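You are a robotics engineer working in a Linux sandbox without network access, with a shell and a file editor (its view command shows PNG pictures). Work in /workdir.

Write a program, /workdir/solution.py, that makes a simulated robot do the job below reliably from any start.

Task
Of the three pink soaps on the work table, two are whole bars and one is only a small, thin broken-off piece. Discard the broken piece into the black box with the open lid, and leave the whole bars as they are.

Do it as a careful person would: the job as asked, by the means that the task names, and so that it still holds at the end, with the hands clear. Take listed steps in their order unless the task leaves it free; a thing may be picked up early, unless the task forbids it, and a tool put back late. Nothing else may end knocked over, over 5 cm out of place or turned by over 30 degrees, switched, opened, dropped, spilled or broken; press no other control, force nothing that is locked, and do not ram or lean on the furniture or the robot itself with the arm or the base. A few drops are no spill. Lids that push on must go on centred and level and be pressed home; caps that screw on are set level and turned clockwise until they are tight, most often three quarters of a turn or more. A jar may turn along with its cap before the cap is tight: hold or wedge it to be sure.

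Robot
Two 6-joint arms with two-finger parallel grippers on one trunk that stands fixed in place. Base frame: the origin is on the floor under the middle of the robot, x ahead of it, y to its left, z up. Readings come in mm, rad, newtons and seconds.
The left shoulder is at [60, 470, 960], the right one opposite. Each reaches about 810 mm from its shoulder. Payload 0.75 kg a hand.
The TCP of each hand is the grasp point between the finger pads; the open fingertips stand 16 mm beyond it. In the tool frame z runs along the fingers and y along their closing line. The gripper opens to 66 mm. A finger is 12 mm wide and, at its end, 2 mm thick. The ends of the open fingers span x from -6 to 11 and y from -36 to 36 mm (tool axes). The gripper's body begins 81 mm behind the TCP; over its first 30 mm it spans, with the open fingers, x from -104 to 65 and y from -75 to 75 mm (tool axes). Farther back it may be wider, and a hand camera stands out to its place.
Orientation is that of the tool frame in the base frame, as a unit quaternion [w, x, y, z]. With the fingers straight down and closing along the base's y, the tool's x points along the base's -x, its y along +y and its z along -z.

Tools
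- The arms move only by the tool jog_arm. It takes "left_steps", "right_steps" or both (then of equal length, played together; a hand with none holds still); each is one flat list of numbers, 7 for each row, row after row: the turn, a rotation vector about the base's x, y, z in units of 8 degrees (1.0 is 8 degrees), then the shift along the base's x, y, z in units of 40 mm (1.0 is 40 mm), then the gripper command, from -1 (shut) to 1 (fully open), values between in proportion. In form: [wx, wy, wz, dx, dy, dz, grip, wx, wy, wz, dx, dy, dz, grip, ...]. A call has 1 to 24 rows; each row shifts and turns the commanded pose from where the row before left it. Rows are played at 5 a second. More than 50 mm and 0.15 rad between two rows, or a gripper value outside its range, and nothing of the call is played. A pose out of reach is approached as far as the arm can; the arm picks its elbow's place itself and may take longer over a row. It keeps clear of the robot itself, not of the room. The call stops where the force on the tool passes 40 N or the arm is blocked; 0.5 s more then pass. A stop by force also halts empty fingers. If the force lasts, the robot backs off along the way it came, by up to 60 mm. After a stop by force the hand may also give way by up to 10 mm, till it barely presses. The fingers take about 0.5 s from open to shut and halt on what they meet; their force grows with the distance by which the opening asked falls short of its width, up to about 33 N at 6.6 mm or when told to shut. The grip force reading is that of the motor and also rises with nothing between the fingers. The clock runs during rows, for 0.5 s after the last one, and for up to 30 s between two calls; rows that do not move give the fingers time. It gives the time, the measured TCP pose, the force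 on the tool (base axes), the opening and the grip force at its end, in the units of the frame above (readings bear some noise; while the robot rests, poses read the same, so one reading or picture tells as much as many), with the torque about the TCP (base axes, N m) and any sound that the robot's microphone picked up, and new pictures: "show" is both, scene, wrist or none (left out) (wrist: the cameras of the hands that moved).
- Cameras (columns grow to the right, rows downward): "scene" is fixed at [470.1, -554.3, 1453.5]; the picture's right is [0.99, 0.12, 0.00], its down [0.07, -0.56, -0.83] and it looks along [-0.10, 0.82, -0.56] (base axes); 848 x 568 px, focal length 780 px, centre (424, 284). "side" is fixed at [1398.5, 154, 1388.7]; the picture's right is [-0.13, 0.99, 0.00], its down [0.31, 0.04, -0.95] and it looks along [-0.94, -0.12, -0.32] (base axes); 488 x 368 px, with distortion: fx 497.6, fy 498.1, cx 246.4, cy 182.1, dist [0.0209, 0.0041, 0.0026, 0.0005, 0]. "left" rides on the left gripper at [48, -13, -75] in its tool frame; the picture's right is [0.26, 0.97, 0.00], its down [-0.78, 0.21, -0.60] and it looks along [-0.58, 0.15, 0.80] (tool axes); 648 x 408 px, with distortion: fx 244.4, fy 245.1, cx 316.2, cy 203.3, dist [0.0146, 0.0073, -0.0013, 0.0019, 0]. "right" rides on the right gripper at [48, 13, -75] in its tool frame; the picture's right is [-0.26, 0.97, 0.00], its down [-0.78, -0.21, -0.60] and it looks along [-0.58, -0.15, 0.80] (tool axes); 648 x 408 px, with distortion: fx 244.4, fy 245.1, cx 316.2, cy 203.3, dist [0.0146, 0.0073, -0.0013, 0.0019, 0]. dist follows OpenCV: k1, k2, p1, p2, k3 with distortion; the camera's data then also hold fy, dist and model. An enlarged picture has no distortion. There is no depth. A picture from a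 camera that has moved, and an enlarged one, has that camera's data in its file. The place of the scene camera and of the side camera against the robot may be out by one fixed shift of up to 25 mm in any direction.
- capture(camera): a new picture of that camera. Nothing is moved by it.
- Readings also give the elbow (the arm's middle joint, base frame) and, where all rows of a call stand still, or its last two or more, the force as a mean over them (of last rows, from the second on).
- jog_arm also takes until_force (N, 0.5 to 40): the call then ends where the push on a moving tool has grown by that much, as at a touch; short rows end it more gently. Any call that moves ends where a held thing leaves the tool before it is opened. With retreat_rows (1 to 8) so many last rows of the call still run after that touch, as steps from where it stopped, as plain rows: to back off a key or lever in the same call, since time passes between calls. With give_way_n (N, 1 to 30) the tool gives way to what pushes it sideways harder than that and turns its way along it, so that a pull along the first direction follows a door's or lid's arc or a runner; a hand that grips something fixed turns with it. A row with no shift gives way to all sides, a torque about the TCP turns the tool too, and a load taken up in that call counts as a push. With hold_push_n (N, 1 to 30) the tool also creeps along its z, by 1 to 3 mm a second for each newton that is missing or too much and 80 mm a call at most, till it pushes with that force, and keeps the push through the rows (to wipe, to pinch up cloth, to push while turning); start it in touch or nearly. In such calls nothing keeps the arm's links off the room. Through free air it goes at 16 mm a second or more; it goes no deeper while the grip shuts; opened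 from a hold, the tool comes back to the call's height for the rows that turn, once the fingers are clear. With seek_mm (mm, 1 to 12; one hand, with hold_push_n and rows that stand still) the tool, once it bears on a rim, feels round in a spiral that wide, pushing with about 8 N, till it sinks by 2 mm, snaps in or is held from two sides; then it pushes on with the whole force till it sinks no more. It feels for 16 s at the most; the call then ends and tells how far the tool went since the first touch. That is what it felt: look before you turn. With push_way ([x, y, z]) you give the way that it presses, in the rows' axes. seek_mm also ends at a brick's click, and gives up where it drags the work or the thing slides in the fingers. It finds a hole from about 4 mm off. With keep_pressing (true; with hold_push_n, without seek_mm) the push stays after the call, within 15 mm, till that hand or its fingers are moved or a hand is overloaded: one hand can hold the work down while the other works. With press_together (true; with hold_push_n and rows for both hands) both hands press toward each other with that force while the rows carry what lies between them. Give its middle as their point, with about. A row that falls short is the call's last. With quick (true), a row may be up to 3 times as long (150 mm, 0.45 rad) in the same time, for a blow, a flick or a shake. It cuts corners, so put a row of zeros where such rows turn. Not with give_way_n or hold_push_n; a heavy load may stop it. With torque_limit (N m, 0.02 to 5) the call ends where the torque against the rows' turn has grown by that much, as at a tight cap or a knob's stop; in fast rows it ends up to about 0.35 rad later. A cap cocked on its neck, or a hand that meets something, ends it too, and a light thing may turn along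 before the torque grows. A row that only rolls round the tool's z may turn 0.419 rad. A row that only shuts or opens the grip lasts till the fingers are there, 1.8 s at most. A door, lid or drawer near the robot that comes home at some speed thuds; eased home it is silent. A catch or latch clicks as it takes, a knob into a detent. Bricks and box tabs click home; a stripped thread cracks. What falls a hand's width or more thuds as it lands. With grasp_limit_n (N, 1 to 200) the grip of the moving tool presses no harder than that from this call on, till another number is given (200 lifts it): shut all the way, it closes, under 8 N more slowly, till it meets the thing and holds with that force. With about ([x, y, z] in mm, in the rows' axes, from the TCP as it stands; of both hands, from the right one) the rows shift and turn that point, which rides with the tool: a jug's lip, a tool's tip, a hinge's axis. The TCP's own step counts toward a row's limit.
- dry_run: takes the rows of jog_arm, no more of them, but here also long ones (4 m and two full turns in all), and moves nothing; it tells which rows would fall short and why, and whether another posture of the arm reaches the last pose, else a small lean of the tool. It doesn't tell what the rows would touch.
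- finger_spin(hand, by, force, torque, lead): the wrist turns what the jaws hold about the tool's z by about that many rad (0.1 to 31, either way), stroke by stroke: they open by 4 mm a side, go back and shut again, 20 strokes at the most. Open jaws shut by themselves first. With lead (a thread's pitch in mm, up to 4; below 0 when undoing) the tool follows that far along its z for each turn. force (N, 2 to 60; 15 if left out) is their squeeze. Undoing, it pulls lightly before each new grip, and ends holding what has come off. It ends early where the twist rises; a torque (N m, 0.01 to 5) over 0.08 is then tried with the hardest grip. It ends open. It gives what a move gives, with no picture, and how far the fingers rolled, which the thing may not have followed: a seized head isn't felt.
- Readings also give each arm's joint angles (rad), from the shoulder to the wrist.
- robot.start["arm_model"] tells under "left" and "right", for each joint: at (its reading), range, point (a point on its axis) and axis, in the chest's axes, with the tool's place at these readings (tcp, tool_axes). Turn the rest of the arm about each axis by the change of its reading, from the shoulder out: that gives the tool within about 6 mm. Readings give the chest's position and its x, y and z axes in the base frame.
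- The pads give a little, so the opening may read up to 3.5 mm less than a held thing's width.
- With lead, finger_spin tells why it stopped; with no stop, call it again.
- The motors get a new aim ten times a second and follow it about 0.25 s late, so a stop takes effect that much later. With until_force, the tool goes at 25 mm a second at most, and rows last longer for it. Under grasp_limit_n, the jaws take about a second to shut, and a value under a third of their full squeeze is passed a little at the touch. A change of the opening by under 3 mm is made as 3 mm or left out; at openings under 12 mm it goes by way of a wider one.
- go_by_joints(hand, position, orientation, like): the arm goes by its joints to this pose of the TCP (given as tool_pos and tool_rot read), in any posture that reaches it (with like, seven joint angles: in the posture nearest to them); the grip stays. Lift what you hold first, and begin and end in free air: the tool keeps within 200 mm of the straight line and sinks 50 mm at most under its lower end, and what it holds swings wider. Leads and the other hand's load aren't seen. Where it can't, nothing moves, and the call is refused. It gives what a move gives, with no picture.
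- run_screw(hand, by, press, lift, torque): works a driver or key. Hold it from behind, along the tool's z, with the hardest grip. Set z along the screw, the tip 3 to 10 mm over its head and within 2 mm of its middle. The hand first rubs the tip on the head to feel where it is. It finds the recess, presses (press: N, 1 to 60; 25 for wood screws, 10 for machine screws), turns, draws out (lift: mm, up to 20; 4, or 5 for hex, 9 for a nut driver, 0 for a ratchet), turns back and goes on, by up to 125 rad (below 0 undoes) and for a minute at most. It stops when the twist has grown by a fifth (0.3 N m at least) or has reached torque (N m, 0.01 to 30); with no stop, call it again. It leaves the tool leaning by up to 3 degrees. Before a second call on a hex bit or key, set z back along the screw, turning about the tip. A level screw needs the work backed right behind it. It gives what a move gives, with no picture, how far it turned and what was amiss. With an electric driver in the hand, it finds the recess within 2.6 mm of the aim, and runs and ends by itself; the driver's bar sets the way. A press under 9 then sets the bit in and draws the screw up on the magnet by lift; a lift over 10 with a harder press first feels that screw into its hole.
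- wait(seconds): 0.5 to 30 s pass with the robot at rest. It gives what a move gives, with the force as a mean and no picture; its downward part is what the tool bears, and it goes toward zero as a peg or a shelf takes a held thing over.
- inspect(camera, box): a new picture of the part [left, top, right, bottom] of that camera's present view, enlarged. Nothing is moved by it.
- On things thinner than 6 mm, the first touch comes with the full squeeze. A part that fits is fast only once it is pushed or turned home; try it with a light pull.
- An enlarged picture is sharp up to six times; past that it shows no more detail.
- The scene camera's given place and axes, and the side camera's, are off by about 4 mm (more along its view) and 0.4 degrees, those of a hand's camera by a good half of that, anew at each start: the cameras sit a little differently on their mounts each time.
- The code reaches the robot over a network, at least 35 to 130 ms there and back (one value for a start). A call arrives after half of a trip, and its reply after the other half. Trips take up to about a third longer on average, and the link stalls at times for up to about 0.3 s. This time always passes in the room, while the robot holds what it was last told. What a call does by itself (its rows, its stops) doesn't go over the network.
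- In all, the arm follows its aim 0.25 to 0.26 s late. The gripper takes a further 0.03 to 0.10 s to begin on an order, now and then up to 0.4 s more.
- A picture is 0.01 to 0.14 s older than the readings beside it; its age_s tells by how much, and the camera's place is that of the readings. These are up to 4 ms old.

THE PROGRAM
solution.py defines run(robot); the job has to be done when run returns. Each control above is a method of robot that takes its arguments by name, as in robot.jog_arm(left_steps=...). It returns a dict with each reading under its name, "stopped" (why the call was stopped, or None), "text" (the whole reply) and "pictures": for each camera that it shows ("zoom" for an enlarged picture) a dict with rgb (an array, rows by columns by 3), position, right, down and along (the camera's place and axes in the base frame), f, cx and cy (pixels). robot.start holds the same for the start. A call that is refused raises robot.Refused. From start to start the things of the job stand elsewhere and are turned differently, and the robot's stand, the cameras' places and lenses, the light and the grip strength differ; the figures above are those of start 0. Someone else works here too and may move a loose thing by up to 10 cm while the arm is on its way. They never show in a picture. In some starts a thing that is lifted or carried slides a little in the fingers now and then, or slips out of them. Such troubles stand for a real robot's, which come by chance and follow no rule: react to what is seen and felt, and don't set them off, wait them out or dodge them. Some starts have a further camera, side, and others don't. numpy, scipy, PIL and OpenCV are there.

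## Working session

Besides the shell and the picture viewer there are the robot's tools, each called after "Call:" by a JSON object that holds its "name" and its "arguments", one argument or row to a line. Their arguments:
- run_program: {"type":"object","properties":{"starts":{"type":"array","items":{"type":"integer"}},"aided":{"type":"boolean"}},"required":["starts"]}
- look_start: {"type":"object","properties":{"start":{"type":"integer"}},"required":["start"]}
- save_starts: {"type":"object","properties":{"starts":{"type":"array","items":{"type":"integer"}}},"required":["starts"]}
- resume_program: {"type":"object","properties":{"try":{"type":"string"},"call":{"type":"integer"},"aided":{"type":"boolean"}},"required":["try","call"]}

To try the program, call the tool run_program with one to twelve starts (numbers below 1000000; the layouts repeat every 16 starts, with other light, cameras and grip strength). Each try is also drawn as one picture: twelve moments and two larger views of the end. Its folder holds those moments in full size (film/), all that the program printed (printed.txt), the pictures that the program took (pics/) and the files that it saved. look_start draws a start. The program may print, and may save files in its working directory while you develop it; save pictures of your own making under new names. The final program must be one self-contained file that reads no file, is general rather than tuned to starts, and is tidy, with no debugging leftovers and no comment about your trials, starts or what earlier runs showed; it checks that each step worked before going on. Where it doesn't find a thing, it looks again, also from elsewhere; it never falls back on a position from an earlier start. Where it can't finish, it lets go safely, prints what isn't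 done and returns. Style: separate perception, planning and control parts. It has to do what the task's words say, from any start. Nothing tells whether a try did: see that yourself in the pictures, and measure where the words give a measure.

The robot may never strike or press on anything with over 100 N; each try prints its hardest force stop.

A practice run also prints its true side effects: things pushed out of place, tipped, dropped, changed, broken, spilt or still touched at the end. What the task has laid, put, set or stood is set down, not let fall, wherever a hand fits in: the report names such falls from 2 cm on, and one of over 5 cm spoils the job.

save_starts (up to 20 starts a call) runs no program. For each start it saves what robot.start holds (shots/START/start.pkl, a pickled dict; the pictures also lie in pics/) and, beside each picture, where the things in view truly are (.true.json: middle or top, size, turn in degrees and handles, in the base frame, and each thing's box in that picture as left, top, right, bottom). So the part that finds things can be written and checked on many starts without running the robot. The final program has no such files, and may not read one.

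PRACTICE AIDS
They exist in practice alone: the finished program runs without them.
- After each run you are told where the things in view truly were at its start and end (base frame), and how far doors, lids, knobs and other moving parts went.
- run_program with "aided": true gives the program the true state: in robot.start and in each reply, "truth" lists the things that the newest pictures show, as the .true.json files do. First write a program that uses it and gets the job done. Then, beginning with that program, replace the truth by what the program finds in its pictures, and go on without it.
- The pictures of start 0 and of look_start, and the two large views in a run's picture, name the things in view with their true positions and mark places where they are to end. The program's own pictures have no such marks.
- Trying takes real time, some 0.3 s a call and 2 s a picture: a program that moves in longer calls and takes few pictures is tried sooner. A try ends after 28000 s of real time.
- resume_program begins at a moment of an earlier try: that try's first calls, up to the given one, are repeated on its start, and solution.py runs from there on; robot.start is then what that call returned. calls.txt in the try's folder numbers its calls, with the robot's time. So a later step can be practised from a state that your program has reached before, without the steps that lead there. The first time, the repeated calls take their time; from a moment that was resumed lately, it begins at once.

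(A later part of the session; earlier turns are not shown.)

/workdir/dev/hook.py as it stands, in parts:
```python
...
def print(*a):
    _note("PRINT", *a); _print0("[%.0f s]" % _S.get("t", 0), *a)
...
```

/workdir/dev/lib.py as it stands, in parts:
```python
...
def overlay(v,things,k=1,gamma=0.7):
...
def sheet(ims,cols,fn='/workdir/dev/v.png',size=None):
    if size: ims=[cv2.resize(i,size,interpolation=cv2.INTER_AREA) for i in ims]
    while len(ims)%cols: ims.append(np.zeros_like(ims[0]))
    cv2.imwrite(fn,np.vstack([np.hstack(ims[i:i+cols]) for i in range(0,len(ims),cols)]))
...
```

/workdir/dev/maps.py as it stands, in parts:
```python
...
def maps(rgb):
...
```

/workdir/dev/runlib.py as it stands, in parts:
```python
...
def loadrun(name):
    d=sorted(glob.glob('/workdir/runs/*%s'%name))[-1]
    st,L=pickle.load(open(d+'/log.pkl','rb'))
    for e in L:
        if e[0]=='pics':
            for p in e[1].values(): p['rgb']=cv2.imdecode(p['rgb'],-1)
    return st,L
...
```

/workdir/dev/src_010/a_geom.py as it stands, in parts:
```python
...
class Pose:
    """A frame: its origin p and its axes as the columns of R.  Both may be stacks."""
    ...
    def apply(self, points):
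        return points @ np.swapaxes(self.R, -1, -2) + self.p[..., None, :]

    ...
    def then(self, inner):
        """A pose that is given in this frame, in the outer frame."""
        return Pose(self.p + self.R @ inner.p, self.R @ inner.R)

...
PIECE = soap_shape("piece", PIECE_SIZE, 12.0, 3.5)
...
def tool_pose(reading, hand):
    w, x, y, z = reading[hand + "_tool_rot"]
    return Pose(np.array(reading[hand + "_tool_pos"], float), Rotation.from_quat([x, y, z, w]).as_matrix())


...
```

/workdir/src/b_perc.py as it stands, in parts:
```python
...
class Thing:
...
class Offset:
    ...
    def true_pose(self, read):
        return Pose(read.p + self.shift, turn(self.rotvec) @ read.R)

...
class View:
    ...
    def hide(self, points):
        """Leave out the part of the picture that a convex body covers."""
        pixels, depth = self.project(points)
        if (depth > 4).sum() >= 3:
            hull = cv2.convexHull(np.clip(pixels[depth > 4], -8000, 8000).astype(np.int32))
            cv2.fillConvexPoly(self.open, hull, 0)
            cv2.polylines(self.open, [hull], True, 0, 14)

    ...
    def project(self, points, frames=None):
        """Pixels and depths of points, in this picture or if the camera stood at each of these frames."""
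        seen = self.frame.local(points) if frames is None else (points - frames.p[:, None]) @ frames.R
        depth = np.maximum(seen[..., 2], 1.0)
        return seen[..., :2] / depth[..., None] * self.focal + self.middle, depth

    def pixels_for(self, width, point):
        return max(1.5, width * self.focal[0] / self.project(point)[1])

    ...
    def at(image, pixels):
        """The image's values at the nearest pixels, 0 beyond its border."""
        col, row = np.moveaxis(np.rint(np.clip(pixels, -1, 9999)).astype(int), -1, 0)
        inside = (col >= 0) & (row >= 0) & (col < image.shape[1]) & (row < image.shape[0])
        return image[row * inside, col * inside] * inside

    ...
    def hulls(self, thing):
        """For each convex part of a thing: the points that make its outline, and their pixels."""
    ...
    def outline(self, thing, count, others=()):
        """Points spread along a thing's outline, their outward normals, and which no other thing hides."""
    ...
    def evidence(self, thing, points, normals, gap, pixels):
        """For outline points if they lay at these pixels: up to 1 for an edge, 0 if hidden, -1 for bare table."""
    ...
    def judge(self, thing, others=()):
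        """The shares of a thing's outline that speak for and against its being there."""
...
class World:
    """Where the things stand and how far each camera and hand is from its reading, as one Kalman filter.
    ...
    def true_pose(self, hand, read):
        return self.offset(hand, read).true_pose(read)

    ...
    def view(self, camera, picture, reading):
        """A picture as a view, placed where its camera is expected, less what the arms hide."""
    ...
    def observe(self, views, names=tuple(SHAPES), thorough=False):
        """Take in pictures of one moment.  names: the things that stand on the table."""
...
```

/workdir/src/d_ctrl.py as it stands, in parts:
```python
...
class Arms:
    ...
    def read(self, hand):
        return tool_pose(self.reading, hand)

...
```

```bash
cd /workdir && cat src/d_ctrl.py src/e_job.py; cat dev/hook.py dev/replay.py dev/build.sh dev/show.py
```

```text
# ======================================================================================
# Control
# ======================================================================================

ROW_UNITS = np.array([40.0] * 3 + [np.radians(8)] * 3)
FAST, CARRY, SLOW = 0.9, 0.7, 0.25      # the longest row, in the units of a row
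LIFT_LEAD = 22.0                        # by how much the aim has to lead a rising hand, against friction


class Setback(Exception):
    """A step did not work.  The first argument names the kind of trouble."""


class Change(Setback):
    """A step did not work because a thing has moved."""


class Arms:
    """Moves the arms, and keeps the newest readings and what each hand was last told."""

    def __init__(self, robot, world):
        self.robot, self.world, self.reading = robot, world, robot.start
        self.aim = {hand: self.read(hand) for hand in HANDS}
        self.grip = {hand: 2 * min(self.opening(hand) / FULL_OPENING, 1.0) - 1 for hand in HANDS}

    def read(self, hand):
        return tool_pose(self.reading, hand)

    def pose(self, hand):
        return self.world.true_pose(hand, self.read(hand))

    def opening(self, hand):
        return self.reading[hand + "_gripper_width"]

    def _jog(self, steps, show="none"):
        """Play rows of shifts and turns, given for each hand that takes part."""
        rows = {hand + "_steps": np.c_[np.roll(step / ROW_UNITS, 3, axis=1), np.full(len(step), self.grip[hand])]
                .ravel().tolist() for hand, step in steps.items()}
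        try:
            self.reading = self.robot.jog_arm(show=show, **rows)
        except self.robot.Refused as refusal:
            raise Setback("a move was refused", str(refusal)) from refusal
        for hand, step in steps.items():
            for row in step:
                self.aim[hand] = self.aim[hand].stepped(row)
            if self.reading["stopped"] or np.linalg.norm(self.aim[hand].p - self.read(hand).p) > 60:
                self.aim[hand] = self.read(hand)
        if self.reading["stopped"]:
            raise Setback("the arm was stopped", str(self.reading["stopped"]))

    def _lead(self, hand, path, pace):
        """Lead the hand's aim along a dense path that begins at it, starting and ending gently."""
        steps = path[:-1].step_to(path[1:]) / ROW_UNITS
        lengths = np.maximum(np.linalg.norm(steps[:, :3], axis=1), np.linalg.norm(steps[:, 3:], axis=1))
        done = np.r_[0, np.cumsum(lengths + 1e-9)]
        rows = max(2, np.ceil(1.3 * done[-1] / pace))
        calls = int(np.ceil(rows / 23))
        speeds = np.minimum(np.sin(np.linspace(0, np.pi, int(np.ceil(rows / calls)) + 2)[1:-1]), 0.6)
        for call in range(calls):
            marks = (call + np.r_[0, np.cumsum(speeds)] / speeds.sum()) / calls * done[-1]
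            stops = path[np.abs(done - marks[:, None]).argmin(axis=1)]
            self._jog({hand: np.vstack([stops[:-1].step_to(stops[1:]), np.zeros(6)])})

    def follow(self, hand, path, pace):
        """Move along a dense path of poses as they are read, which begins where the hand is."""
        lag = self.read(hand).step_to(self.aim[hand])
        leads = [np.clip(lag[2], 0, LIFT_LEAD)]
        for rise in np.diff(path.p[:, 2]):
            leads.append(np.clip(leads[-1] + 3 * rise, 0, LIFT_LEAD))
        lag[2] -= leads[0]
        self._lead(hand, path.stepped(np.linspace(1, 0, len(leads))[:, None] * lag).shifted(np.outer(leads, UP)), pace)

    def settle(self, hand, goal, tolerance, press):
        """Bring the hand straight to a true pose, making up for friction.  Returns whether it had to move.

        press: how much farther down it is told to go if it stays above the goal.
        """
        goal = self.world.read_pose(hand, goal)
        lowest = self.aim[hand].p[2] + min(goal.p[2] - self.read(hand).p[2], 0) - press
        for attempt in range(7):
            miss = self.read(hand).step_to(goal)
            miss[2] = max(miss[2], lowest - self.aim[hand].p[2])
            if np.linalg.norm(miss[:3]) < tolerance and np.linalg.norm(miss[3:]) < 0.015 * tolerance:
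                return attempt > 0
            self._lead(hand, self.aim[hand].line_to(self.aim[hand].stepped(miss)), SLOW)
        return True

    def set_opening(self, hand, opening):
        self.grip[hand] = float(np.clip(2 * opening / FULL_OPENING - 1, -1, 1))
        self._jog({hand: np.zeros((3, 6))})

    def pictures(self, cameras):
        """New pictures of these cameras, of which one at least is a hand's, with the robot at rest."""
        hands = [camera for camera in cameras if camera in HANDS]
        self._jog({hand: np.zeros((1, 6)) for hand in hands}, "wrist")
        return {camera: (self.reading if camera in hands else self.robot.capture(camera=camera))["pictures"][camera]
                for camera in cameras}

# ======================================================================================
# The job
# ======================================================================================

ROUNDS = 20
PATIENCE = 4      # how often the same setback is put up with
EMPTY = 6.0       # an opening under which shut fingers hold nothing
LOOKOUTS = {"left": Pose(np.array([270.0, 310, 1140]), leaning(-0.6, 0.25, 0.0)),
            "right": Pose(np.array([270.0, -310, 1140]), leaning(0.9, 0.25, 0.0))}


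class Job:
    """Find the piece, pick it up, let it into the box and see it there; after a setback, go on from what is seen."""

    def __init__(self, robot):
        self.world = World(robot.start)
        self.planner = Planner(self.world)
        self.arms = Arms(robot, self.world)
        self.fixed = [camera for camera in robot.start["pictures"] if camera not in HANDS]
        self.hand = None          # the hand that worked last
        self.held = None          # the gripper that holds the piece
        self.source = None        # the plan that lays the piece back where it was last taken from
        self.aimed = None         # the hand and the pose that are being approached
        self.looked = []          # the hands whose cameras took part in the last look
        self.parked = set()

    # ---- looking ----

    def on_table(self):
        return [name for name in SHAPES if not (self.held and name == "piece")]

    def take_in(self, pictures, thorough=False):
        views = {camera: self.world.view(camera, picture, self.arms.reading) for camera, picture in pictures.items()}
        if self.held:
            self.follow_load(views)
        self.world.observe(list(views.values()), self.on_table(), thorough)
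        self.looked = [camera for camera in views if camera in HANDS]

    def follow_load(self, views):
        """See where the piece sits in the fingers, unless the box hides part of it, and leave it out of the views."""
        tool, view = self.arms.pose(self.held.hand), views[self.held.hand]
        around = tool.then(self.held.load).apply(PIECE.core + 1.5 * (PIECE.hulls[0] - PIECE.core))
        if unblocked(view.frame.p[None], around, self.world.things.values()).all():
            self.held = replace(self.held, load=fit_load(view, self.held.load))
        for view in views.values():
            view.hide(tool.then(self.held.load).apply(PIECE.hulls[0]))

    def look(self, *cameras, thorough=False):
        pictures = self.arms.pictures(cameras)
        if self.lost_hold():
            raise Change("the piece slipped out of the fingers")
        self.take_in(pictures, thorough)

    def lost_hold(self):
        lost = self.held is not None and self.arms.opening(self.held.hand) < EMPTY
        if lost:
            self.held = None
        return lost

    def search(self, spots, found, tries):
        """Look at these spots from one place after another until found() holds."""
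        for _ in range(tries):
            for hand in self.looked:
                spots = spots[~self.world.visible(hand, spots)[0]]
            if found() or not len(spots):
                break
            options = {hand: self.planner.viewpoint(self.gripper(hand), spots, self.arms.pose(hand))
                       for hand in ([self.held.hand] if self.held else HANDS)}
            hand = min(options, key=lambda name: options[name][0])
            if options[hand][0] >= IMPOSSIBLE:
                break
            self.take_turn(hand)
            self.travel(hand, options[hand][1])
            self.look("scene", hand, thorough=True)
        return found()

    def survey(self, wanted):
        """Look over the table with every camera, and from further places while a wanted thing is missing."""
        world = self.world
        for hand in HANDS:
            if not self.gripper(hand).load:
                self.park(hand)
        self.look(*self.fixed, *HANDS, thorough=True)
        self.search(table_top(45), lambda: set(wanted) <= set(world.things), 4)
        if "box" in wanted and "box" in world.things:
            rim = box_floor(world.things["box"], 20) + BOX_SIZE * UP
            self.search(rim, lambda: "box" in world.things and world.things["box"].confirmed, 2)
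        for name in ("box", "piece"):
            if name in wanted and name not in world.things:
                raise Setback(f"the {name} is nowhere to be seen")

    def seen_in_box(self):
        return "box" in self.world.things and any(self.world.pink_in_box(hand) > 200 for hand in self.looked)

    def seen_on_table(self):
        return max(self.world.sight(camera, "piece") for camera in ("scene", *self.looked)) > CLEARLY

    def discarded(self):
        """Find the piece.  True if it lies in the box, False if on the table."""
        inside = False
        if self.hand:
            self.back_out(self.hand)
            self.arms.set_opening(self.hand, FULL_OPENING)
        if self.source:
            self.look("scene", self.hand, thorough=True)
            if "box" in self.world.things and not self.seen_on_table():
                inside = self.search(box_floor(self.world.things["box"], 10), self.seen_in_box, 3)
        self.survey([] if inside else self.on_table())
        return inside and not self.seen_on_table()

    # ---- moving ----

    def gripper(self, hand):
        return self.held if self.held and self.held.hand == hand else Gripper(hand, self.arms.opening(hand))

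    def back_out(self, hand):
        """Draw a hand straight back if it is close to anything."""
        here = self.arms.pose(hand)
        if self.planner.clearance(self.gripper(hand), here[None])[0] < 18:
            goal = self.world.read_pose(hand, self.planner.escape(self.gripper(hand), here))
            self.arms.follow(hand, self.arms.read(hand).line_to(goal), 2 * SLOW)

    def travel(self, hand, goal):
        self.parked.discard(hand)
        path, clear = self.planner.route(self.gripper(hand), self.arms.read(hand), self.world.read_pose(hand, goal))
        if not clear:
            raise Setback(f"the {hand} hand has no clear way")
        self.arms.follow(hand, path, CARRY if self.held else FAST)

    def park(self, hand):
        if hand not in self.parked:
            self.back_out(hand)
            self.travel(hand, LOOKOUTS[hand])
            self.parked.add(hand)

    def take_turn(self, hand):
        """Give one hand the room over the table."""
        self.park(other_hand(hand))
        self.back_out(hand)
        self.hand = hand

    def updated(self, plan):
        """The plan as it stands after the newest look, if its target is still there and there is still room."""
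        if plan.target and plan.target not in self.world.things.values():
            raise Change(f"the {plan.target.shape.name} is no longer where it was")
        plan = plan.carrying(self.held) if self.held else plan
        if not self.planner.still_good(plan):
            raise Setback("there is less room than was planned for")
        return plan

    def approach(self, plan, tolerance):
        """Bring the hand to a plan's pose in stages, and correct it after each by what its camera shows."""
        hand, plan = plan.gripper.hand, self.updated(plan)
        self.aimed = (hand, plan.pose())
        self.travel(hand, plan.pose(STANDOFF))
        moved = True
        for back in (STANDOFF, 32, 12, 0, 0, 0):
            if moved:
                self.look("scene", hand)
                plan = self.updated(plan)
                if back == STANDOFF and not self.held and self.world.sight(hand, "piece") < 0.1:
                    raise Setback("the hand's camera does not show the piece")
            moved = self.arms.settle(hand, plan.pose(back), tolerance + back / 14, 30.0 if back else 3.0)
            if not moved and not back:
                break
        if np.linalg.norm(plan.pose().p - self.arms.pose(hand).p) > 2.5 * tolerance:
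            raise Setback(f"the {hand} hand did not get to its place")

    # ---- the steps ----

    def pick(self, grasp):
        hand = grasp.gripper.hand
        self.take_turn(hand)
        self.arms.set_opening(hand, grasp.gripper.opening)
        self.approach(grasp, 2.0)
        tool = self.arms.pose(hand)
        holding = grasp.gripper.closed_on(tool.relative(self.world.things["piece"].pose))
        self.arms.set_opening(hand, 0.0)
        if not 10 < self.arms.opening(hand) < PIECE_SIZE[0] + 3:
            self.arms.set_opening(hand, grasp.gripper.opening)
            raise Setback("the fingers did not close on the piece")
        self.held = replace(holding, opening=self.arms.opening(hand) + 1.5)
        self.source = Plan(0.0, self.held, None, tool)
        self.back_out(hand)
        self.look("scene", hand)

    def let_go(self, plan):
        self.approach(plan, 2.5)
        hand, opening, self.held = self.held.hand, self.held.opened().opening, None
        self.arms.set_opening(hand, opening)

    def put_back(self):
        """Lay the piece down where it was taken from, or else on a free place."""
        plan = self.source.carrying(self.held)
        self.let_go(plan if self.planner.still_good(plan) else self.planner.set_down(self.held, self.hand))

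    def work(self):
        """One round of the job.  Returns whether it is done."""
        if self.held:
            self.back_out(self.hand)
            self.survey(["box"])
            release = self.planner.release(self.held)
        elif self.discarded():
            return True
        else:
            grasp, release = self.planner.choose()
            if grasp.cost >= IMPOSSIBLE:
                raise Setback("no hand can get at both the piece and the box")
            self.pick(grasp)
        if not release or release.cost >= IMPOSSIBLE:
            release = self.planner.set_down(self.held, other_hand(self.hand))
        if release.cost >= IMPOSSIBLE:
            self.put_back()
            raise Setback("the hand can reach neither the box nor a place for the other hand")
        self.let_go(release)
        return False

    def withdraw(self):
        """Lay the piece back if it is still held, and bring both hands clear.  Returns True."""
        if self.held:
            self.back_out(self.hand)
            self.put_back()
        for hand in HANDS:
            self.park(hand)
        return True

    def persist(self, step):
        """Repeat a step until it returns True or the same setback keeps coming.  Returns whether it did."""
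        setbacks = Counter()
        for _ in range(ROUNDS):
            self.aimed = None
            try:
                if step():
                    return True
            except Setback as setback:
                print(f"Setback: {': '.join(setback.args)}.")
                if not self.lost_hold() and self.aimed and not isinstance(setback, Change):
                    self.planner.failed.append(self.aimed)
                setbacks[setback.args[0]] += 1
                if setbacks[setback.args[0]] == PATIENCE:
                    break
        return False

    def run(self):
        for camera in (*self.fixed, *HANDS):
            self.take_in({camera: self.arms.reading["pictures"][camera]})
        if self.persist(self.work):
            print("Done: the broken piece lies in the box, and the hands are clear.")
            return
        clear = self.persist(self.withdraw)
        print("Not done: the broken piece was not seen in the box." + ("" if clear else " The hands are not clear."))


def run(robot):
    Job(robot).run()

# ---- development logging ----
import pickle as _pickle, time as _time, traceback as _tb
_LOG = []
_NOTES = []
_S = {}
np.set_printoptions(precision=1, suppress=True, linewidth=200)
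def _note(*a):
    _NOTES.append("%6.1f " % _S.get("t", 0) + " ".join(("%.2f" % x) if isinstance(x, float) else str(x) for x in a))
_jog0, _obs0, _run0 = Arms._jog, World.observe, run
def _jog(self, steps, show="none"):
    try:
        _jog0(self, steps, show)
    finally:
        _S["t"] = self.reading["time_s"]; _S["arms"] = self
        _LOG.append(("jog", {h: s.copy() for h, s in steps.items()}, {h: (a.p, a.R) for h, a in self.aim.items()},
                     {k: v for k, v in self.reading.items() if k != "pictures"},
                     {h: (self.pose(h).p, self.pose(h).R) for h in HANDS}))
Arms._jog = _jog
_pic0 = Arms.pictures
def _pictures(self, cameras):
    out = _pic0(self, cameras)
    _S["k"] = _S.get("k", 0) + 1
    _LOG.append(("pics", {c: {**p, "rgb": cv2.imencode(".png", np.ascontiguousarray(p["rgb"]))[1]} for c, p in out.items()},
                 {k: v for k, v in self.reading.items() if k != "pictures"}))
    return out
Arms.pictures = _pictures
def _doubt(self, hand, read, name):
    rows = self._mapping(hand, read)[:3] - self._mapping(name)[:3]
    return float(np.sqrt(np.linalg.eigvalsh(rows @ self._covariance @ rows.T)[-1]))
_loo0 = World._loosen
def _loosen(self, name, spread):
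    if name in ("scene", "side") or (name in HANDS and spread[0] > 10): _note("AFRESH", name)
    _loo0(self, name, spread)
World._loosen = _loosen
def _observe(self, views, names=tuple(SHAPES), thorough=False):
    t0 = _time.process_time(); before = dict(self.things)
    _obs0(self, views, names, thorough)
    job = _S["job"]
    _LOG.append(("obs", [(v.camera, v.frame.p, v.frame.R, v.offset.shift, v.offset.rotvec, np.packbits(v.open)) for v in views],
                 {n: (t.p.copy(), t.yaw) for n, t in self.things.items()}, list(names), thorough, _time.process_time() - t0,
                 job.held and (job.held.hand, job.held.load.p, job.held.load.R), {h: (job.arms.pose(h).p, job.arms.pose(h).R) for h in HANDS}))
    h = [v for v in views if v.camera in HANDS]
    _note("look", _S.get("k", 0), "".join(v.camera[0] for v in views), "T" if thorough else "-", "%.1fs" % (_time.process_time() - t0),
          "new", [n for n, t in self.things.items() if before.get(n) is not t], "gone", [n for n in before if n not in self.things],
          " ".join("%s:%s" % (n[0] + n[-1], "/".join("%.2f" % self.sight(v.camera, n) for v in views)) for n in ("piece", "box", "machine") if n in self.things),
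          "wit", "".join(sorted(c[:2] for c in self.things["box"].witnesses)) if "box" in self.things else "", "doubt", " ".join("%.1f" % _doubt(self, v.camera, v.mount, n) for v in h for n in ("piece", "box") if n in self.things))
World.observe = _observe
def _wrap(cls, name, show):
    f = getattr(cls, name)
    def g(*a, **k):
        t0 = _time.process_time(); out = f(*a, **k)
        _note(name, "%.1fs" % (_time.process_time() - t0), *show(a, out)); return out
    setattr(cls, name, g)
def _plan(a, p):
    P = p.pose(); h = p.gripper.hand
    return (h, "cost", p.cost, "open %.0f tilt %.0f" % (p.gripper.opening, np.degrees(np.arccos(-P.R[2, 2]))), "cam", "up" if P.R[2, 0] > 0 else "down", "rel", p.tool.p,
            "str", float(a[0].world.arms[h].stretch(P)), "clr", float(a[0].clearance(p.gripper, P[None], True)[0]))
for _n in ("grasp", "release", "set_down"): _wrap(Planner, _n, _plan)
_wrap(Planner, "choose", lambda a, o: (o[0].gripper.hand, o[0].cost, "direct" if o[1] else "RELAY"))
_wrap(Planner, "viewpoint", lambda a, o: (a[1].hand, len(a[2]), o[0], o[1].p))
_wrap(Planner, "route", lambda a, o: (a[1].hand, o[1], "len %.0f" % np.linalg.norm(np.diff(o[0].p, axis=0), axis=1).sum(), "clr", float(a[0].clearance(a[1], Pose(np.array([a[0].world.true_pose(a[1].hand, o[0][i]).p for i in range(0, 200, 8)]), np.array([a[0].world.true_pose(a[1].hand, o[0][i]).R for i in range(0, 200, 8)]))).min())))
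_wrap(World, "pink_in_box", lambda a, o: (a[1], o, "of", 4 * int(a[0].visible(a[1], box_floor(a[0].things["box"], 2.0)).sum())))
_wrap(Arms, "settle", lambda a, o: (o, "miss", a[0].pose(a[1]).step_to(a[2]) * [1, 1, 1, 57, 57, 57], "F", np.array(a[0].reading[a[1] + "_force"])))
_wrap(Arms, "set_opening", lambda a, o: (a[1], float(a[2]), float(a[0].opening(a[1]))))
_fl0 = fit_load
def fit_load(view, load):
    out = _fl0(view, load)
    if out is not load: _note("load", load.p + load.R @ PIECE.core, "->", out.p + out.R @ PIECE.core, "turned", np.degrees(load.step_to(out)[3:]))
    return out
_init0 = Job.__init__
def _init(self, robot):
    _init0(self, robot); _S["job"] = self
Job.__init__ = _init
_print0 = print
def print(*a):
    _note("PRINT", *a); _print0("[%.0f s]" % _S.get("t", 0), *a)
def run(robot):
    try:
        _run0(robot)
    except Exception:
        print(_tb.format_exc()[-900:])
    finally:
        _pickle.dump((robot.start, _LOG), open("log.pkl", "wb"))
        open("notes.txt", "w").write("\n".join(_NOTES) + "\n")
# replays all looks of logged runs through the present perception; prints only what is amiss
exec(open('/workdir/dev/runlib.py').read())
import time
drop=sys.argv[1].split(',')
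def wrong(w,known):
    out=[]; es={}
    for n,t in w.things.items():
        c=[x for x in known if x.shape is t.shape]
        if not c:
            if t.shape is not MACHINE: out.append(n+' PHANTOM')
            continue
        x=min(c,key=lambda x:np.linalg.norm(x.p-t.p)); per=360 if t.shape in(BOX,MACHINE) else 180
        es[n]=np.r_[(t.p-x.p)[:2],(np.degrees(t.yaw-x.yaw)+per/2)%per-per/2]
    m=np.median([e[:2] for n,e in es.items() if n!='machine'],0)
    for n,e in es.items():
        e=e-np.r_[m,0]
        if np.linalg.norm(e[:2])>(12 if n=='machine' else 5) or abs(e[2])>5: out.append('%s off %s'%(n,e.round()))
    return out+[n+' NONE' for n in SHAPES if n not in w.things and n!='piece']
for name in sys.argv[2:]:
    st,L=loadrun(name); w=World(st); known={}; t0=time.process_time()
    def learn(r):
        for t in truth(r):
            if 'crank' in t['name']: known['m']=Thing(MACHINE,np.array(t['pivot'][:2]+[840.]),0.)
            for x in true_things([t]):
                key=x.shape.name+(' a' if x.shape is BAR and abs(abs(t['yaw'])-90)<30 else ''); known[key]=x
    learn(st)
    for c in [c for c in ('scene','side','left','right') if c in st['pictures'] and c not in drop]: w.observe([w.view(c,st['pictures'][c],st)])
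    P=[(e,L[i+1]) for i,e in enumerate(L[:-1]) if e[0]=='pics' and L[i+1][0]=='obs']
    lines=[]
    for k,(e,o) in enumerate(P[:26]):
        vs=[w.view(c,p,e[2]) for c,p in e[1].items() if c not in drop]; learn(e[2]); before=dict(w.things)
        if o[6]:
            for v in vs: v.hide(w.true_pose(o[6][0],tool_pose(e[2],o[6][0])).then(Pose(*o[6][1:])).apply(PIECE.hulls[0]))
        w.observe(vs,o[3],o[4])
        new=[n for n,t in w.things.items() if before.get(n) is not t and k and n!='machine']; gone=[n for n in before if n not in w.things and not (n=='piece' and o[6])]
        bad=wrong(w,list(known.values()))
        if new or gone or bad: lines.append('   look %d t=%.0f new %s gone %s %s'%(k+1,e[2]['time_s'],new,gone,bad))
    print(name,'%.0fs'%(time.process_time()-t0),*lines[:8],sep='\n' if lines else ' ',flush=True)
#!/bin/sh
cd /workdir && cat src/*.py > solution.py && [ "$1" = dev ] && cat dev/hook.py >> solution.py
python -m py_compile /workdir/solution.py && wc -l /workdir/solution.py
exec(open('/workdir/dev/runlib.py').read())
st,L=loadrun(sys.argv[1]); cams=sys.argv[2].split(','); sel=eval(sys.argv[3]) if len(sys.argv)>3 else None
ims=[];k=0
for i,e in enumerate(L):
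    if e[0]!='pics': continue
    k+=1
    if sel is not None and k not in sel: continue
    o=L[i+1] if i+1<len(L) and L[i+1][0]=='obs' else None
    for c,p in e[1].items():
        if c not in cams: continue
        v=View(c,p,e[2]); th=[]
        if o:
            for vc,fp,fR,sh,rv,op in o[1]:
                if vc==c:
                    v.frame=Pose(fp,fR); th=[Thing(SHAPES[n],pp,y) for n,(pp,y) in o[2].items()]
                    v.open=np.unpackbits(op)[:v.open.size].reshape(v.open.shape)
        im=overlay(v,th)
        if o and o[6]:
            px=v.project(Pose(*o[7][o[6][0]]).then(Pose(*o[6][1:])).apply(PIECE.hulls[0]))[0]
            cv2.polylines(im,[cv2.convexHull(np.round(px*16).astype(np.int32))],True,(0,0,255),1,cv2.LINE_AA,4)
        im=cv2.resize(im,(648,408),interpolation=cv2.INTER_AREA)
        cv2.putText(im,'%d %s t=%.0f'%(k,c,e[2]['time_s']),(4,16),0,0.55,(0,255,255),2); ims.append(im)
sheet(ims,3 if len(ims)>4 else 2)
```

```bash
cd /workdir && export OMP_NUM_THREADS=1 OPENBLAS_NUM_THREADS=1 && cat dev/runlib.py && sh dev/build.sh dev && cat runs/012_start30/notes.txt | cut -c1-220 | tail -40; python dev/replay.py none 012_start30
```

```text
exec(open('/workdir/dev/lib.py').read())
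def loadrun(name):
    d=sorted(glob.glob('/workdir/runs/*%s'%name))[-1]
    st,L=pickle.load(open(d+'/log.pkl','rb'))
    for e in L:
        if e[0]=='pics':
            for p in e[1].values(): p['rgb']=cv2.imdecode(p['rgb'],-1)
    return st,L
def truth(r):
    t=r.get('truth') or []
    return t.get('things',[]) if isinstance(t,dict) else t
1607 /workdir/solution.py
  25.4 route 0.0s left True len 368 clr 40.00
  33.9 look 2 sl - 0.2s new [] gone [] pe:0.98/1.00 bx:0.66/0.00 me:0.06/0.00 wit leriscsi doubt 1.4 1.7
  35.5 settle 0.0s True miss [ 1.6  0.8  1.5 -0.6 -0.1  0.4] F [-14.8  15.4  -2.6]
  36.3 look 3 sl - 0.2s new [] gone [] pe:0.98/1.00 bx:0.66/0.00 me:0.06/0.00 wit leriscsi doubt 1.2 1.6
  38.6 settle 0.0s True miss [-1.6  1.3 -1.7  0.6  0.4 -0.1] F [ 3.5 -4.6  5.4]
  39.4 look 4 sl - 0.2s new [] gone [] pe:0.93/1.00 bx:0.65/0.00 me:0.06/0.00 wit leriscsi doubt 0.9 1.5
  42.4 settle 0.0s True miss [-0.6 -0.   1.3  0.   0.  -0. ] F [-3.3  4.2  4.3]
  43.2 look 5 sl - 0.2s new [] gone [] pe:0.58/1.00 bx:0.67/0.00 me:0.06/0.00 wit leriscsi doubt 0.7 1.5
  44.9 settle 0.0s True miss [ 0.5 -0.1 -0.7  0.   0.1  0.2] F [ 4.1 -4.3  8.6]
  45.7 look 6 sl - 0.2s new [] gone [] pe:0.39/0.96 bx:0.67/0.00 me:0.06/0.00 wit leriscsi doubt 0.5 1.4
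  45.7 settle 0.0s False miss [ 0.5  0.2 -1.4 -0.   0.   0.4] F [ 4.5 -4.4  8.8]
  47.5 set_opening 0.0s left 0.00 30.20
  50.5 load [ 2.   0.  12.8] -> [ 1.4 -1.9 13.2] turned [ 1.4  0.5 -0.9]
  50.5 look 7 sl - 0.1s new [] gone ['piece'] bx:0.67/0.00 me:0.06/0.00 wit leriscsi doubt 1.7
  50.5 route 0.0s left True len 260 clr 40.00
  63.8 load [ 1.4 -1.9 13.2] -> [ 4.1 -1.  10.8] turned [-0.3  1.3 -0.1]
  63.8 look 8 sl - 0.1s new [] gone [] bx:0.62/0.34 me:0.06/0.00 wit leriscsi doubt 2.2
  67.8 settle 0.0s True miss [ 0.9  0.6 -1.9 -0.  -0.  -0.1] F [-8.1 11.9  2.3]
  68.6 look 9 sl - 0.1s new [] gone [] bx:0.62/0.33 me:0.07/0.00 wit leriscsi doubt 1.8
  71.0 settle 0.0s True miss [ 1.  -0.1  1.6  0.1 -0.   0. ] F [-12.2  16.4   2.4]
  71.8 look 10 sl - 0.1s new [] gone [] bx:0.57/0.26 me:0.07/0.00 wit leriscsi doubt 1.3
  73.5 settle 0.0s True miss [ 0.1 -0.   1.   0.1  0.1 -0. ] F [-10.8  17.7   3.9]
  74.3 look 11 sl - 0.1s new [] gone [] bx:0.39/0.27 me:0.06/0.00 wit leriscsi doubt 0.8
  75.8 settle 0.0s True miss [-0.1 -0.1  0.3  0.1 -0.1  0.1] F [-12.6  17.9   2.5]
  76.6 look 12 sl - 0.1s new [] gone [] bx:0.37/0.24 me:0.06/0.00 wit leriscsi doubt 0.6
  76.6 settle 0.0s False miss [-1.  -0.5  0.6 -0.6 -0.6  0.4] F [-12.1  17.3   3.6]
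  78.4 set_opening 0.0s left 43.70 44.10
  81.9 set_opening 0.0s left 66.00 65.90
  82.7 look 13 sl T 1.7s new [] gone [] bx:0.62/0.50 me:0.07/0.00 wit leriscsi doubt 1.0
  82.7 pink_in_box 0.0s left 0.00 of 0
  82.7 viewpoint 0.2s left 48 1.36 [ 518.6  -84.2 1083. ]
  82.7 viewpoint 0.3s right 48 0.74 [ 482.3 -132.3 1040.5]
  82.7 route 0.0s left True len 528 clr 40.00
  90.0 route 0.0s right True len 299 clr 40.00
  96.2 look 14 sr T 2.3s new [] gone [] bx:0.59/0.47 me:0.07/0.07 wit leriscsi doubt 2.5
  96.2 pink_in_box 0.0s right 1092.00 of 3920
  96.2 pink_in_box 0.0s right 1092.00 of 3920
  96.2 route 0.0s right True len 295 clr 40.00
 105.0 look 15 sslr T 6.1s new [] gone [] bx:0.59/0.38/0.32/0.93 me:0.04/0.01/0.35/0.39 wit leriscsi doubt 4.2 4.1
 105.0 PRINT Done: the broken piece lies in the box, and the hands are clear.
012_start30
21s
   look 14 t=96 new ['piece'] gone [] ['piece off [-245.  175.  -72.]']
   look 15 t=105 new [] gone [] ['piece off [-245.  175.  -72.]']
```

```bash
cd /workdir && export OMP_NUM_THREADS=1 OPENBLAS_NUM_THREADS=1 && cat dev/lib.py && cat > dev/rv.py <<'EOF'
# replay a run up to a look and draw that look's views with the present estimate
exec(open('/workdir/dev/runlib.py').read())
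st,L=loadrun(sys.argv[1]); K=eval(sys.argv[2]); drop=sys.argv[3].split(',') if len(sys.argv)>3 else []
w=World(st)
for c in [c for c in ('scene','side','left','right') if c in st['pictures'] and c not in drop]: w.observe([w.view(c,st['pictures'][c],st)])
P=[(e,L[i+1]) for i,e in enumerate(L[:-1]) if e[0]=='pics' and L[i+1][0]=='obs']
ims=[]
for k,(e,o) in enumerate(P[:max(K)]):
    vs=[w.view(c,p,e[2]) for c,p in e[1].items() if c not in drop]
    if o[6]:
        for v in vs: v.hide(w.true_pose(o[6][0],tool_pose(e[2],o[6][0])).then(Pose(*o[6][1:])).apply(PIECE.hulls[0]))
    w.observe(vs,o[3],o[4])
    if k+1 in K:
        for n,t in w.things.items(): print(k+1,n,t.p.round(),round(np.degrees(t.yaw)),sorted(t.witnesses),[(v.camera,np.round(v.judge(t,list(w.things.values())),2)) for v in vs])
        for v in vs:
            im=cv2.resize(overlay(v,list(w.things.values())),(848,568) if v.camera=='scene' else (848,534),interpolation=cv2.INTER_CUBIC)
            im=cv2.resize(im,(848,550)); cv2.putText(im,'%d %s'%(k+1,v.camera),(4,16),0,0.55,(0,255,255),2); ims.append(im)
sheet(ims,2)
EOF
python dev/rv.py 012_start30 "[14,15]"
```

```text
import glob,sys,pickle,json
exec(''.join(open(f).read() for f in sorted(glob.glob('/workdir/src/*.py'))))
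sys.path.insert(0,'/workdir/dev')
from common import load
np.set_printoptions(precision=1,suppress=True,linewidth=200)
def true_things(T):
    out=[]
    for t in T:
        if t['name'] in('soap end','soap bar','cotton pad box'):
            sh={'soap end':PIECE,'soap bar':BAR,'cotton pad box':BOX}[t['name']]
            out.append(Thing(sh,np.array(t['centre'][:2]+[840.]),np.radians(t['yaw']+(90 if sh is PIECE else 0))))
    return out
def overlay(v,things,k=1,gamma=0.7):
    im=(255*(v.rgb[:,:,::-1]/255.)**gamma).astype(np.uint8)
    im=cv2.resize(im,None,fx=k,fy=k,interpolation=cv2.INTER_CUBIC)
    cs,_=cv2.findContours(v.open,cv2.RETR_LIST,cv2.CHAIN_APPROX_SIMPLE)
    cv2.drawContours(im,[(c*k).astype(np.int32) for c in cs],-1,(255,128,0),1)
    for t in things:
        for _,px in v.hulls(t):
            cv2.polylines(im,[np.round(np.clip((px+.5)*k-.5,-3000,3000)*16).astype(np.int32)],True,{'piece':(0,0,255),'bar':(0,255,0),'box':(0,255,255)}.get(t.shape.name,(255,0,255)),1,cv2.LINE_AA,4)
    return im
def sheet(ims,cols,fn='/workdir/dev/v.png',size=None):
    if size: ims=[cv2.resize(i,size,interpolation=cv2.INTER_AREA) for i in ims]
    while len(ims)%cols: ims.append(np.zeros_like(ims[0]))
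    cv2.imwrite(fn,np.vstack([np.hstack(ims[i:i+cols]) for i in range(0,len(ims),cols)]))
def errors(w,T,skip=()):
    tr=true_things(T); out={}
    cr=[t for t in T if 'crank' in t['name']]
    if cr: tr.append(Thing(MACHINE,np.array(cr[0]['pivot'][:2]+[840.]),0.))
    for n,t in w.things.items():
        c=[x for x in tr if x.shape is t.shape]
        if not c: continue
        x=min(c,key=lambda x:np.linalg.norm(x.p-t.p))
        per=360 if t.shape in(BOX,MACHINE) else 180
        out[n]=np.r_[t.p-x.p,(np.degrees(t.yaw-x.yaw)+per/2)%per-per/2]
    m=np.median([e[:2] for n,e in out.items() if n!='machine'],0) if out else np.zeros(2)
    return ' '.join(['common %s'%m]+['%s%s'%(n[0]+n[-1],np.round(out[n]-np.r_[m,0,0]).astype(int)) if n in out else n+':NONE' for n in SHAPES if n not in skip])
14 bar 1 [402. -73. 840.] 160 ['left', 'right', 'scene', 'side'] [('scene', array([0.7, 0. ])), ('right', array([0.8, 0. ]))]
14 bar 2 [400. 175. 840.] 90 ['left', 'right', 'scene', 'side'] [('scene', array([0.9, 0. ])), ('right', array([0., 0.]))]
14 box [534. -98. 840.] 258 ['left', 'right', 'scene', 'side'] [('scene', array([0.6, 0. ])), ('right', array([0.5, 0. ]))]
14 machine [617. 231. 840.] 2 ['right'] [('scene', array([0.1, 0. ])), ('right', array([0.1, 0. ]))]
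14 piece [290.  94. 840.] 92 ['scene'] [('scene', array([0.4, 0. ])), ('right', array([0.1, 0. ]))]
15 bar 1 [402. -73. 840.] 160 ['left', 'right', 'scene', 'side'] [('scene', array([0.7, 0. ])), ('side', array([0.2, 0. ])), ('left', array([0., 0.])), ('right', array([0.9, 0. ]))]
15 bar 2 [400. 175. 840.] 90 ['left', 'right', 'scene', 'side'] [('scene', array([0.9, 0. ])), ('side', array([0.2, 0. ])), ('left', array([0.8, 0. ])), ('right', array([0., 0.]))]
15 box [534. -98. 840.] 258 ['left', 'right', 'scene', 'side'] [('scene', array([0.6, 0. ])), ('side', array([0.3, 0. ])), ('left', array([0.3, 0. ])), ('right', array([0.9, 0. ]))]
15 machine [615. 232. 840.] 0 ['left', 'right'] [('scene', array([0.1, 0. ])), ('side', array([0., 0.])), ('left', array([0.4, 0. ])), ('right', array([0.4, 0. ]))]
15 piece [290.  95. 840.] 92 ['scene'] [('scene', array([0.3, 0. ])), ('side', array([0.2, 0. ])), ('left', array([0. , 0.7])), ('right', array([0., 0.]))]
```

View /workdir/dev/v.png

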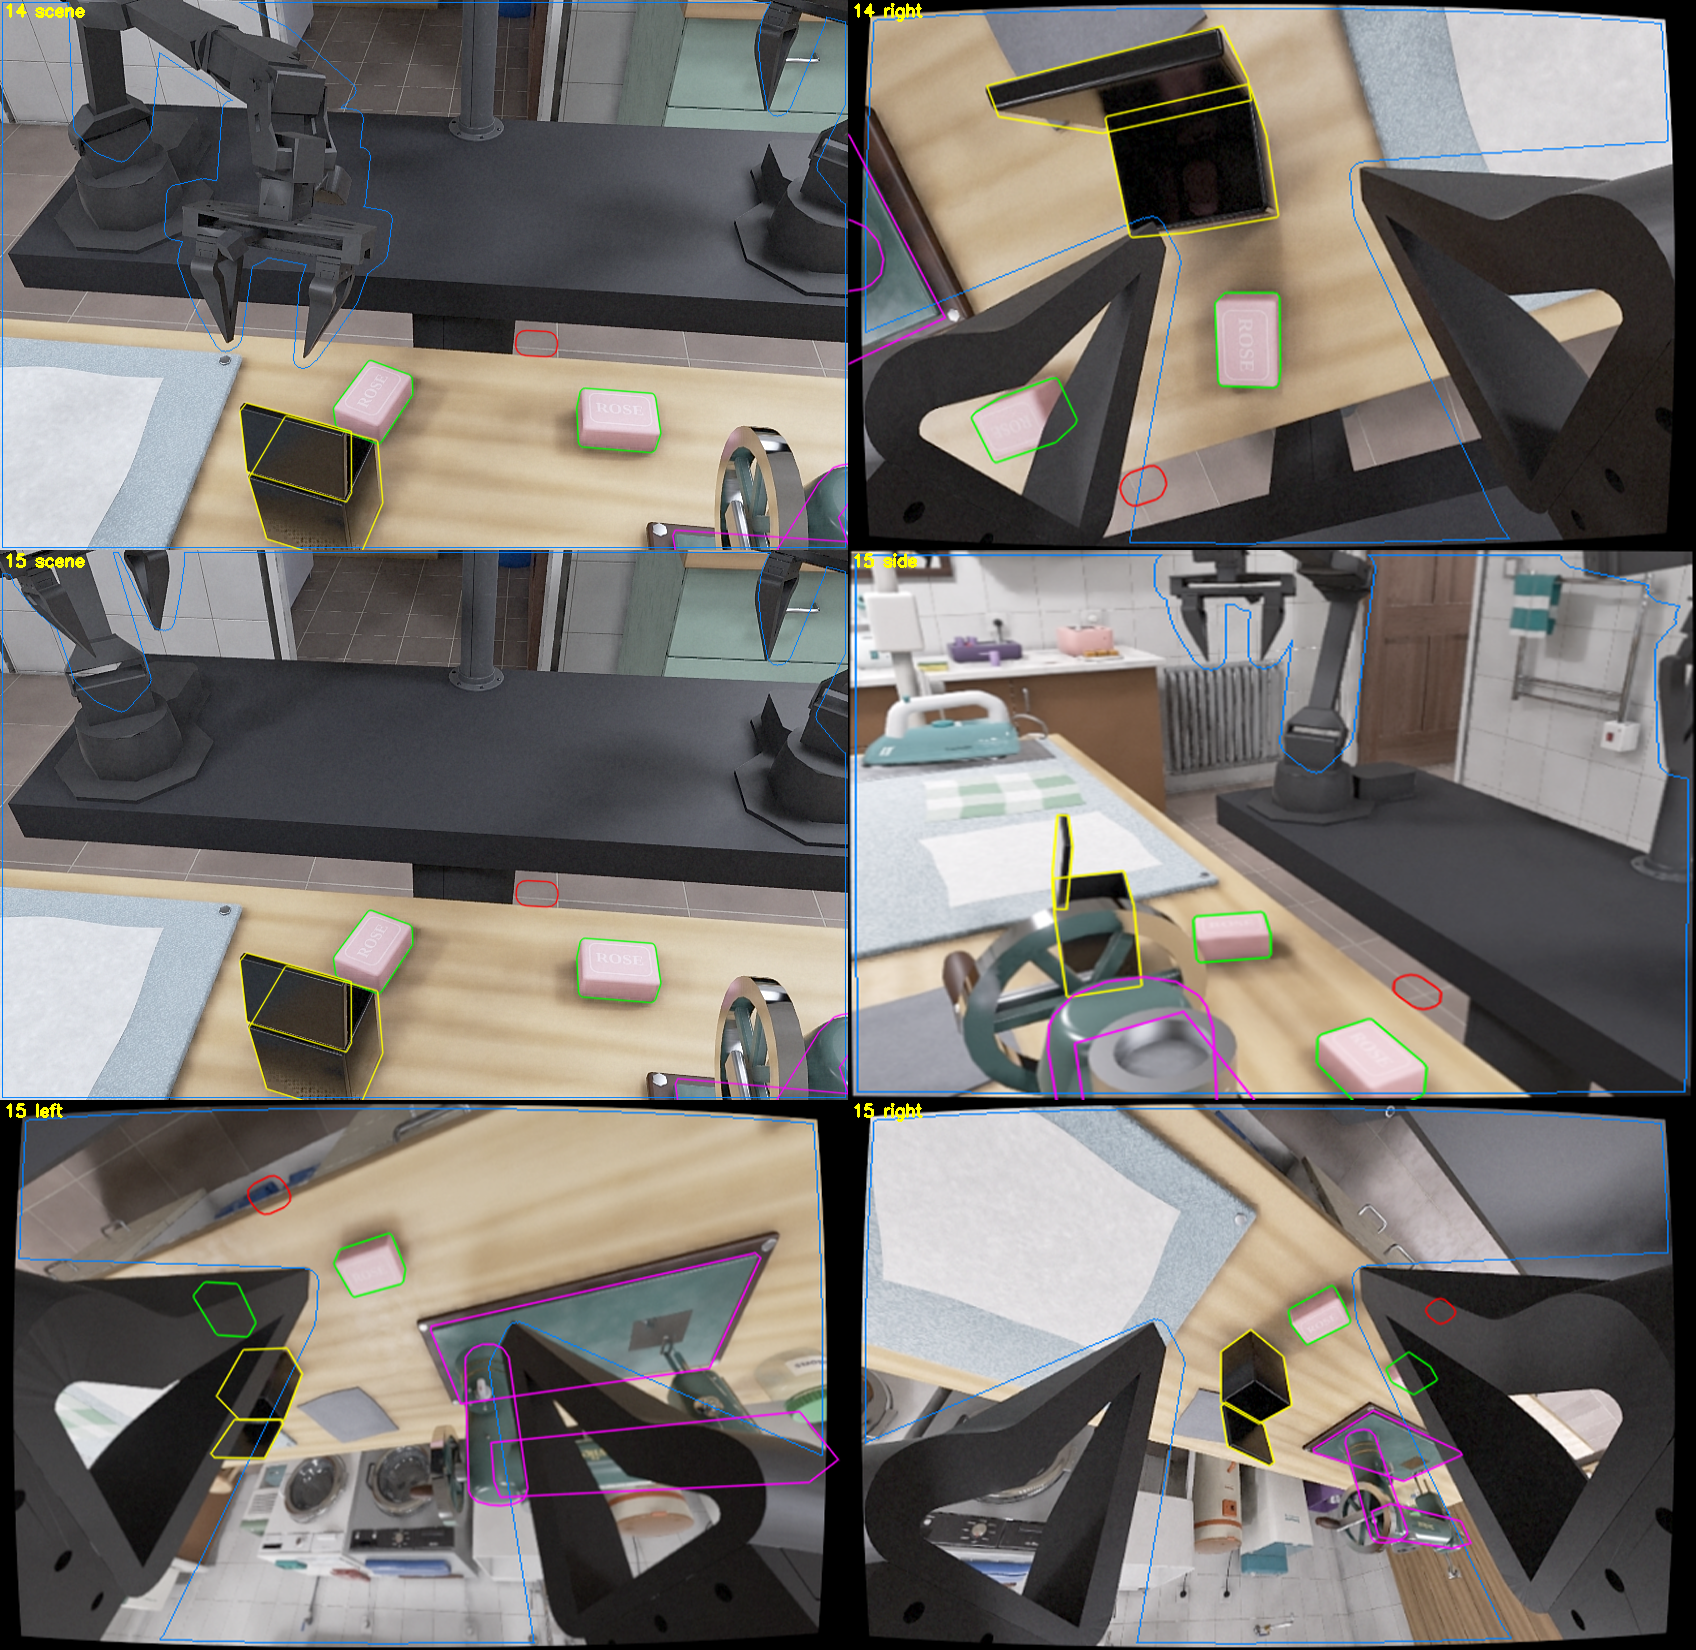

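```bash
cd /workdir && export OMP_NUM_THREADS=1 OPENBLAS_NUM_THREADS=1 && cat > dev/q1.py <<'EOF'
exec(open('/workdir/dev/runlib.py').read())
np.set_printoptions(precision=2)
st,L=loadrun('012_start30'); w=World(st)
for c in st['pictures']: w.observe([w.view(c,st['pictures'][c],st)])
P=[(e,L[i+1]) for i,e in enumerate(L[:-1]) if e[0]=='pics' and L[i+1][0]=='obs']
e,o=P[13]
v=w.view('scene',e[1]['scene'],e[2]); v.frame=Pose(*[x for x in o[1] if x[0]=='scene'][0][1:3])
t=Thing(PIECE,np.array([290,94,840.]),np.radians(92))
pts,n,_=v.outline(t,48); px=v.project(pts)[0]; g=max(2,v.pixels_for(2.5,t.core))
print(v.evidence(t,pts,n,g,px))
for m in ('pink','wood','pink edge'): print(m,v.at(v.maps[m],px-g*n)[::3],v.at(v.maps[m],px+g*n)[::3],sep='\n')
ims=[cv2.cvtColor((255*np.clip(v.maps[m]/(1.6 if 'edge' in m else 1),0,1)).astype(np.uint8),cv2.COLOR_GRAY2BGR) for m in ('pink','wood','pink edge')]+[v.rgb[:,:,::-1].copy()]
sheet([i[280:] for i in ims],2)
EOF
python dev/q1.py
```

```text
[ 0.    0.   -0.03  0.4   0.22  1.    1.    0.72  0.88  1.    1.    1.    1.    1.    1.    1.    1.    1.    1.    0.24 -0.09 -0.39  0.2   0.4   0.21  0.4   0.4   0.    0.    0.    0.    0.    0.09
  0.    0.    0.    0.    0.    0.    0.    0.    0.    0.    0.    0.4   0.02  0.    0.  ]
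pink
[1.   1.   1.   1.   1.   1.   1.   0.56 0.86 1.   1.   1.   1.   1.   1.   1.  ]
[1.   0.27 0.   0.   0.   0.   0.   0.91 0.   1.   1.   1.   1.   1.   1.   0.98]
wood
[0. 0. 0. 0. 0. 0. 0. 0. 0. 0. 0. 0. 0. 0. 0. 0.]
[0. 0. 1. 1. 1. 1. 1. 0. 0. 0. 0. 0. 0. 0. 0. 0.]
pink edge
[0.8  0.74 0.86 0.71 0.73 0.72 0.77 0.66 0.67 0.74 0.76 0.86 0.71 0.77 0.78 0.83]
[ 0.81  0.59  0.01 -0.06  0.02 -0.08  0.17  0.71  0.55  0.73  0.78  0.85  0.82  0.74  0.78  0.7 ]
```

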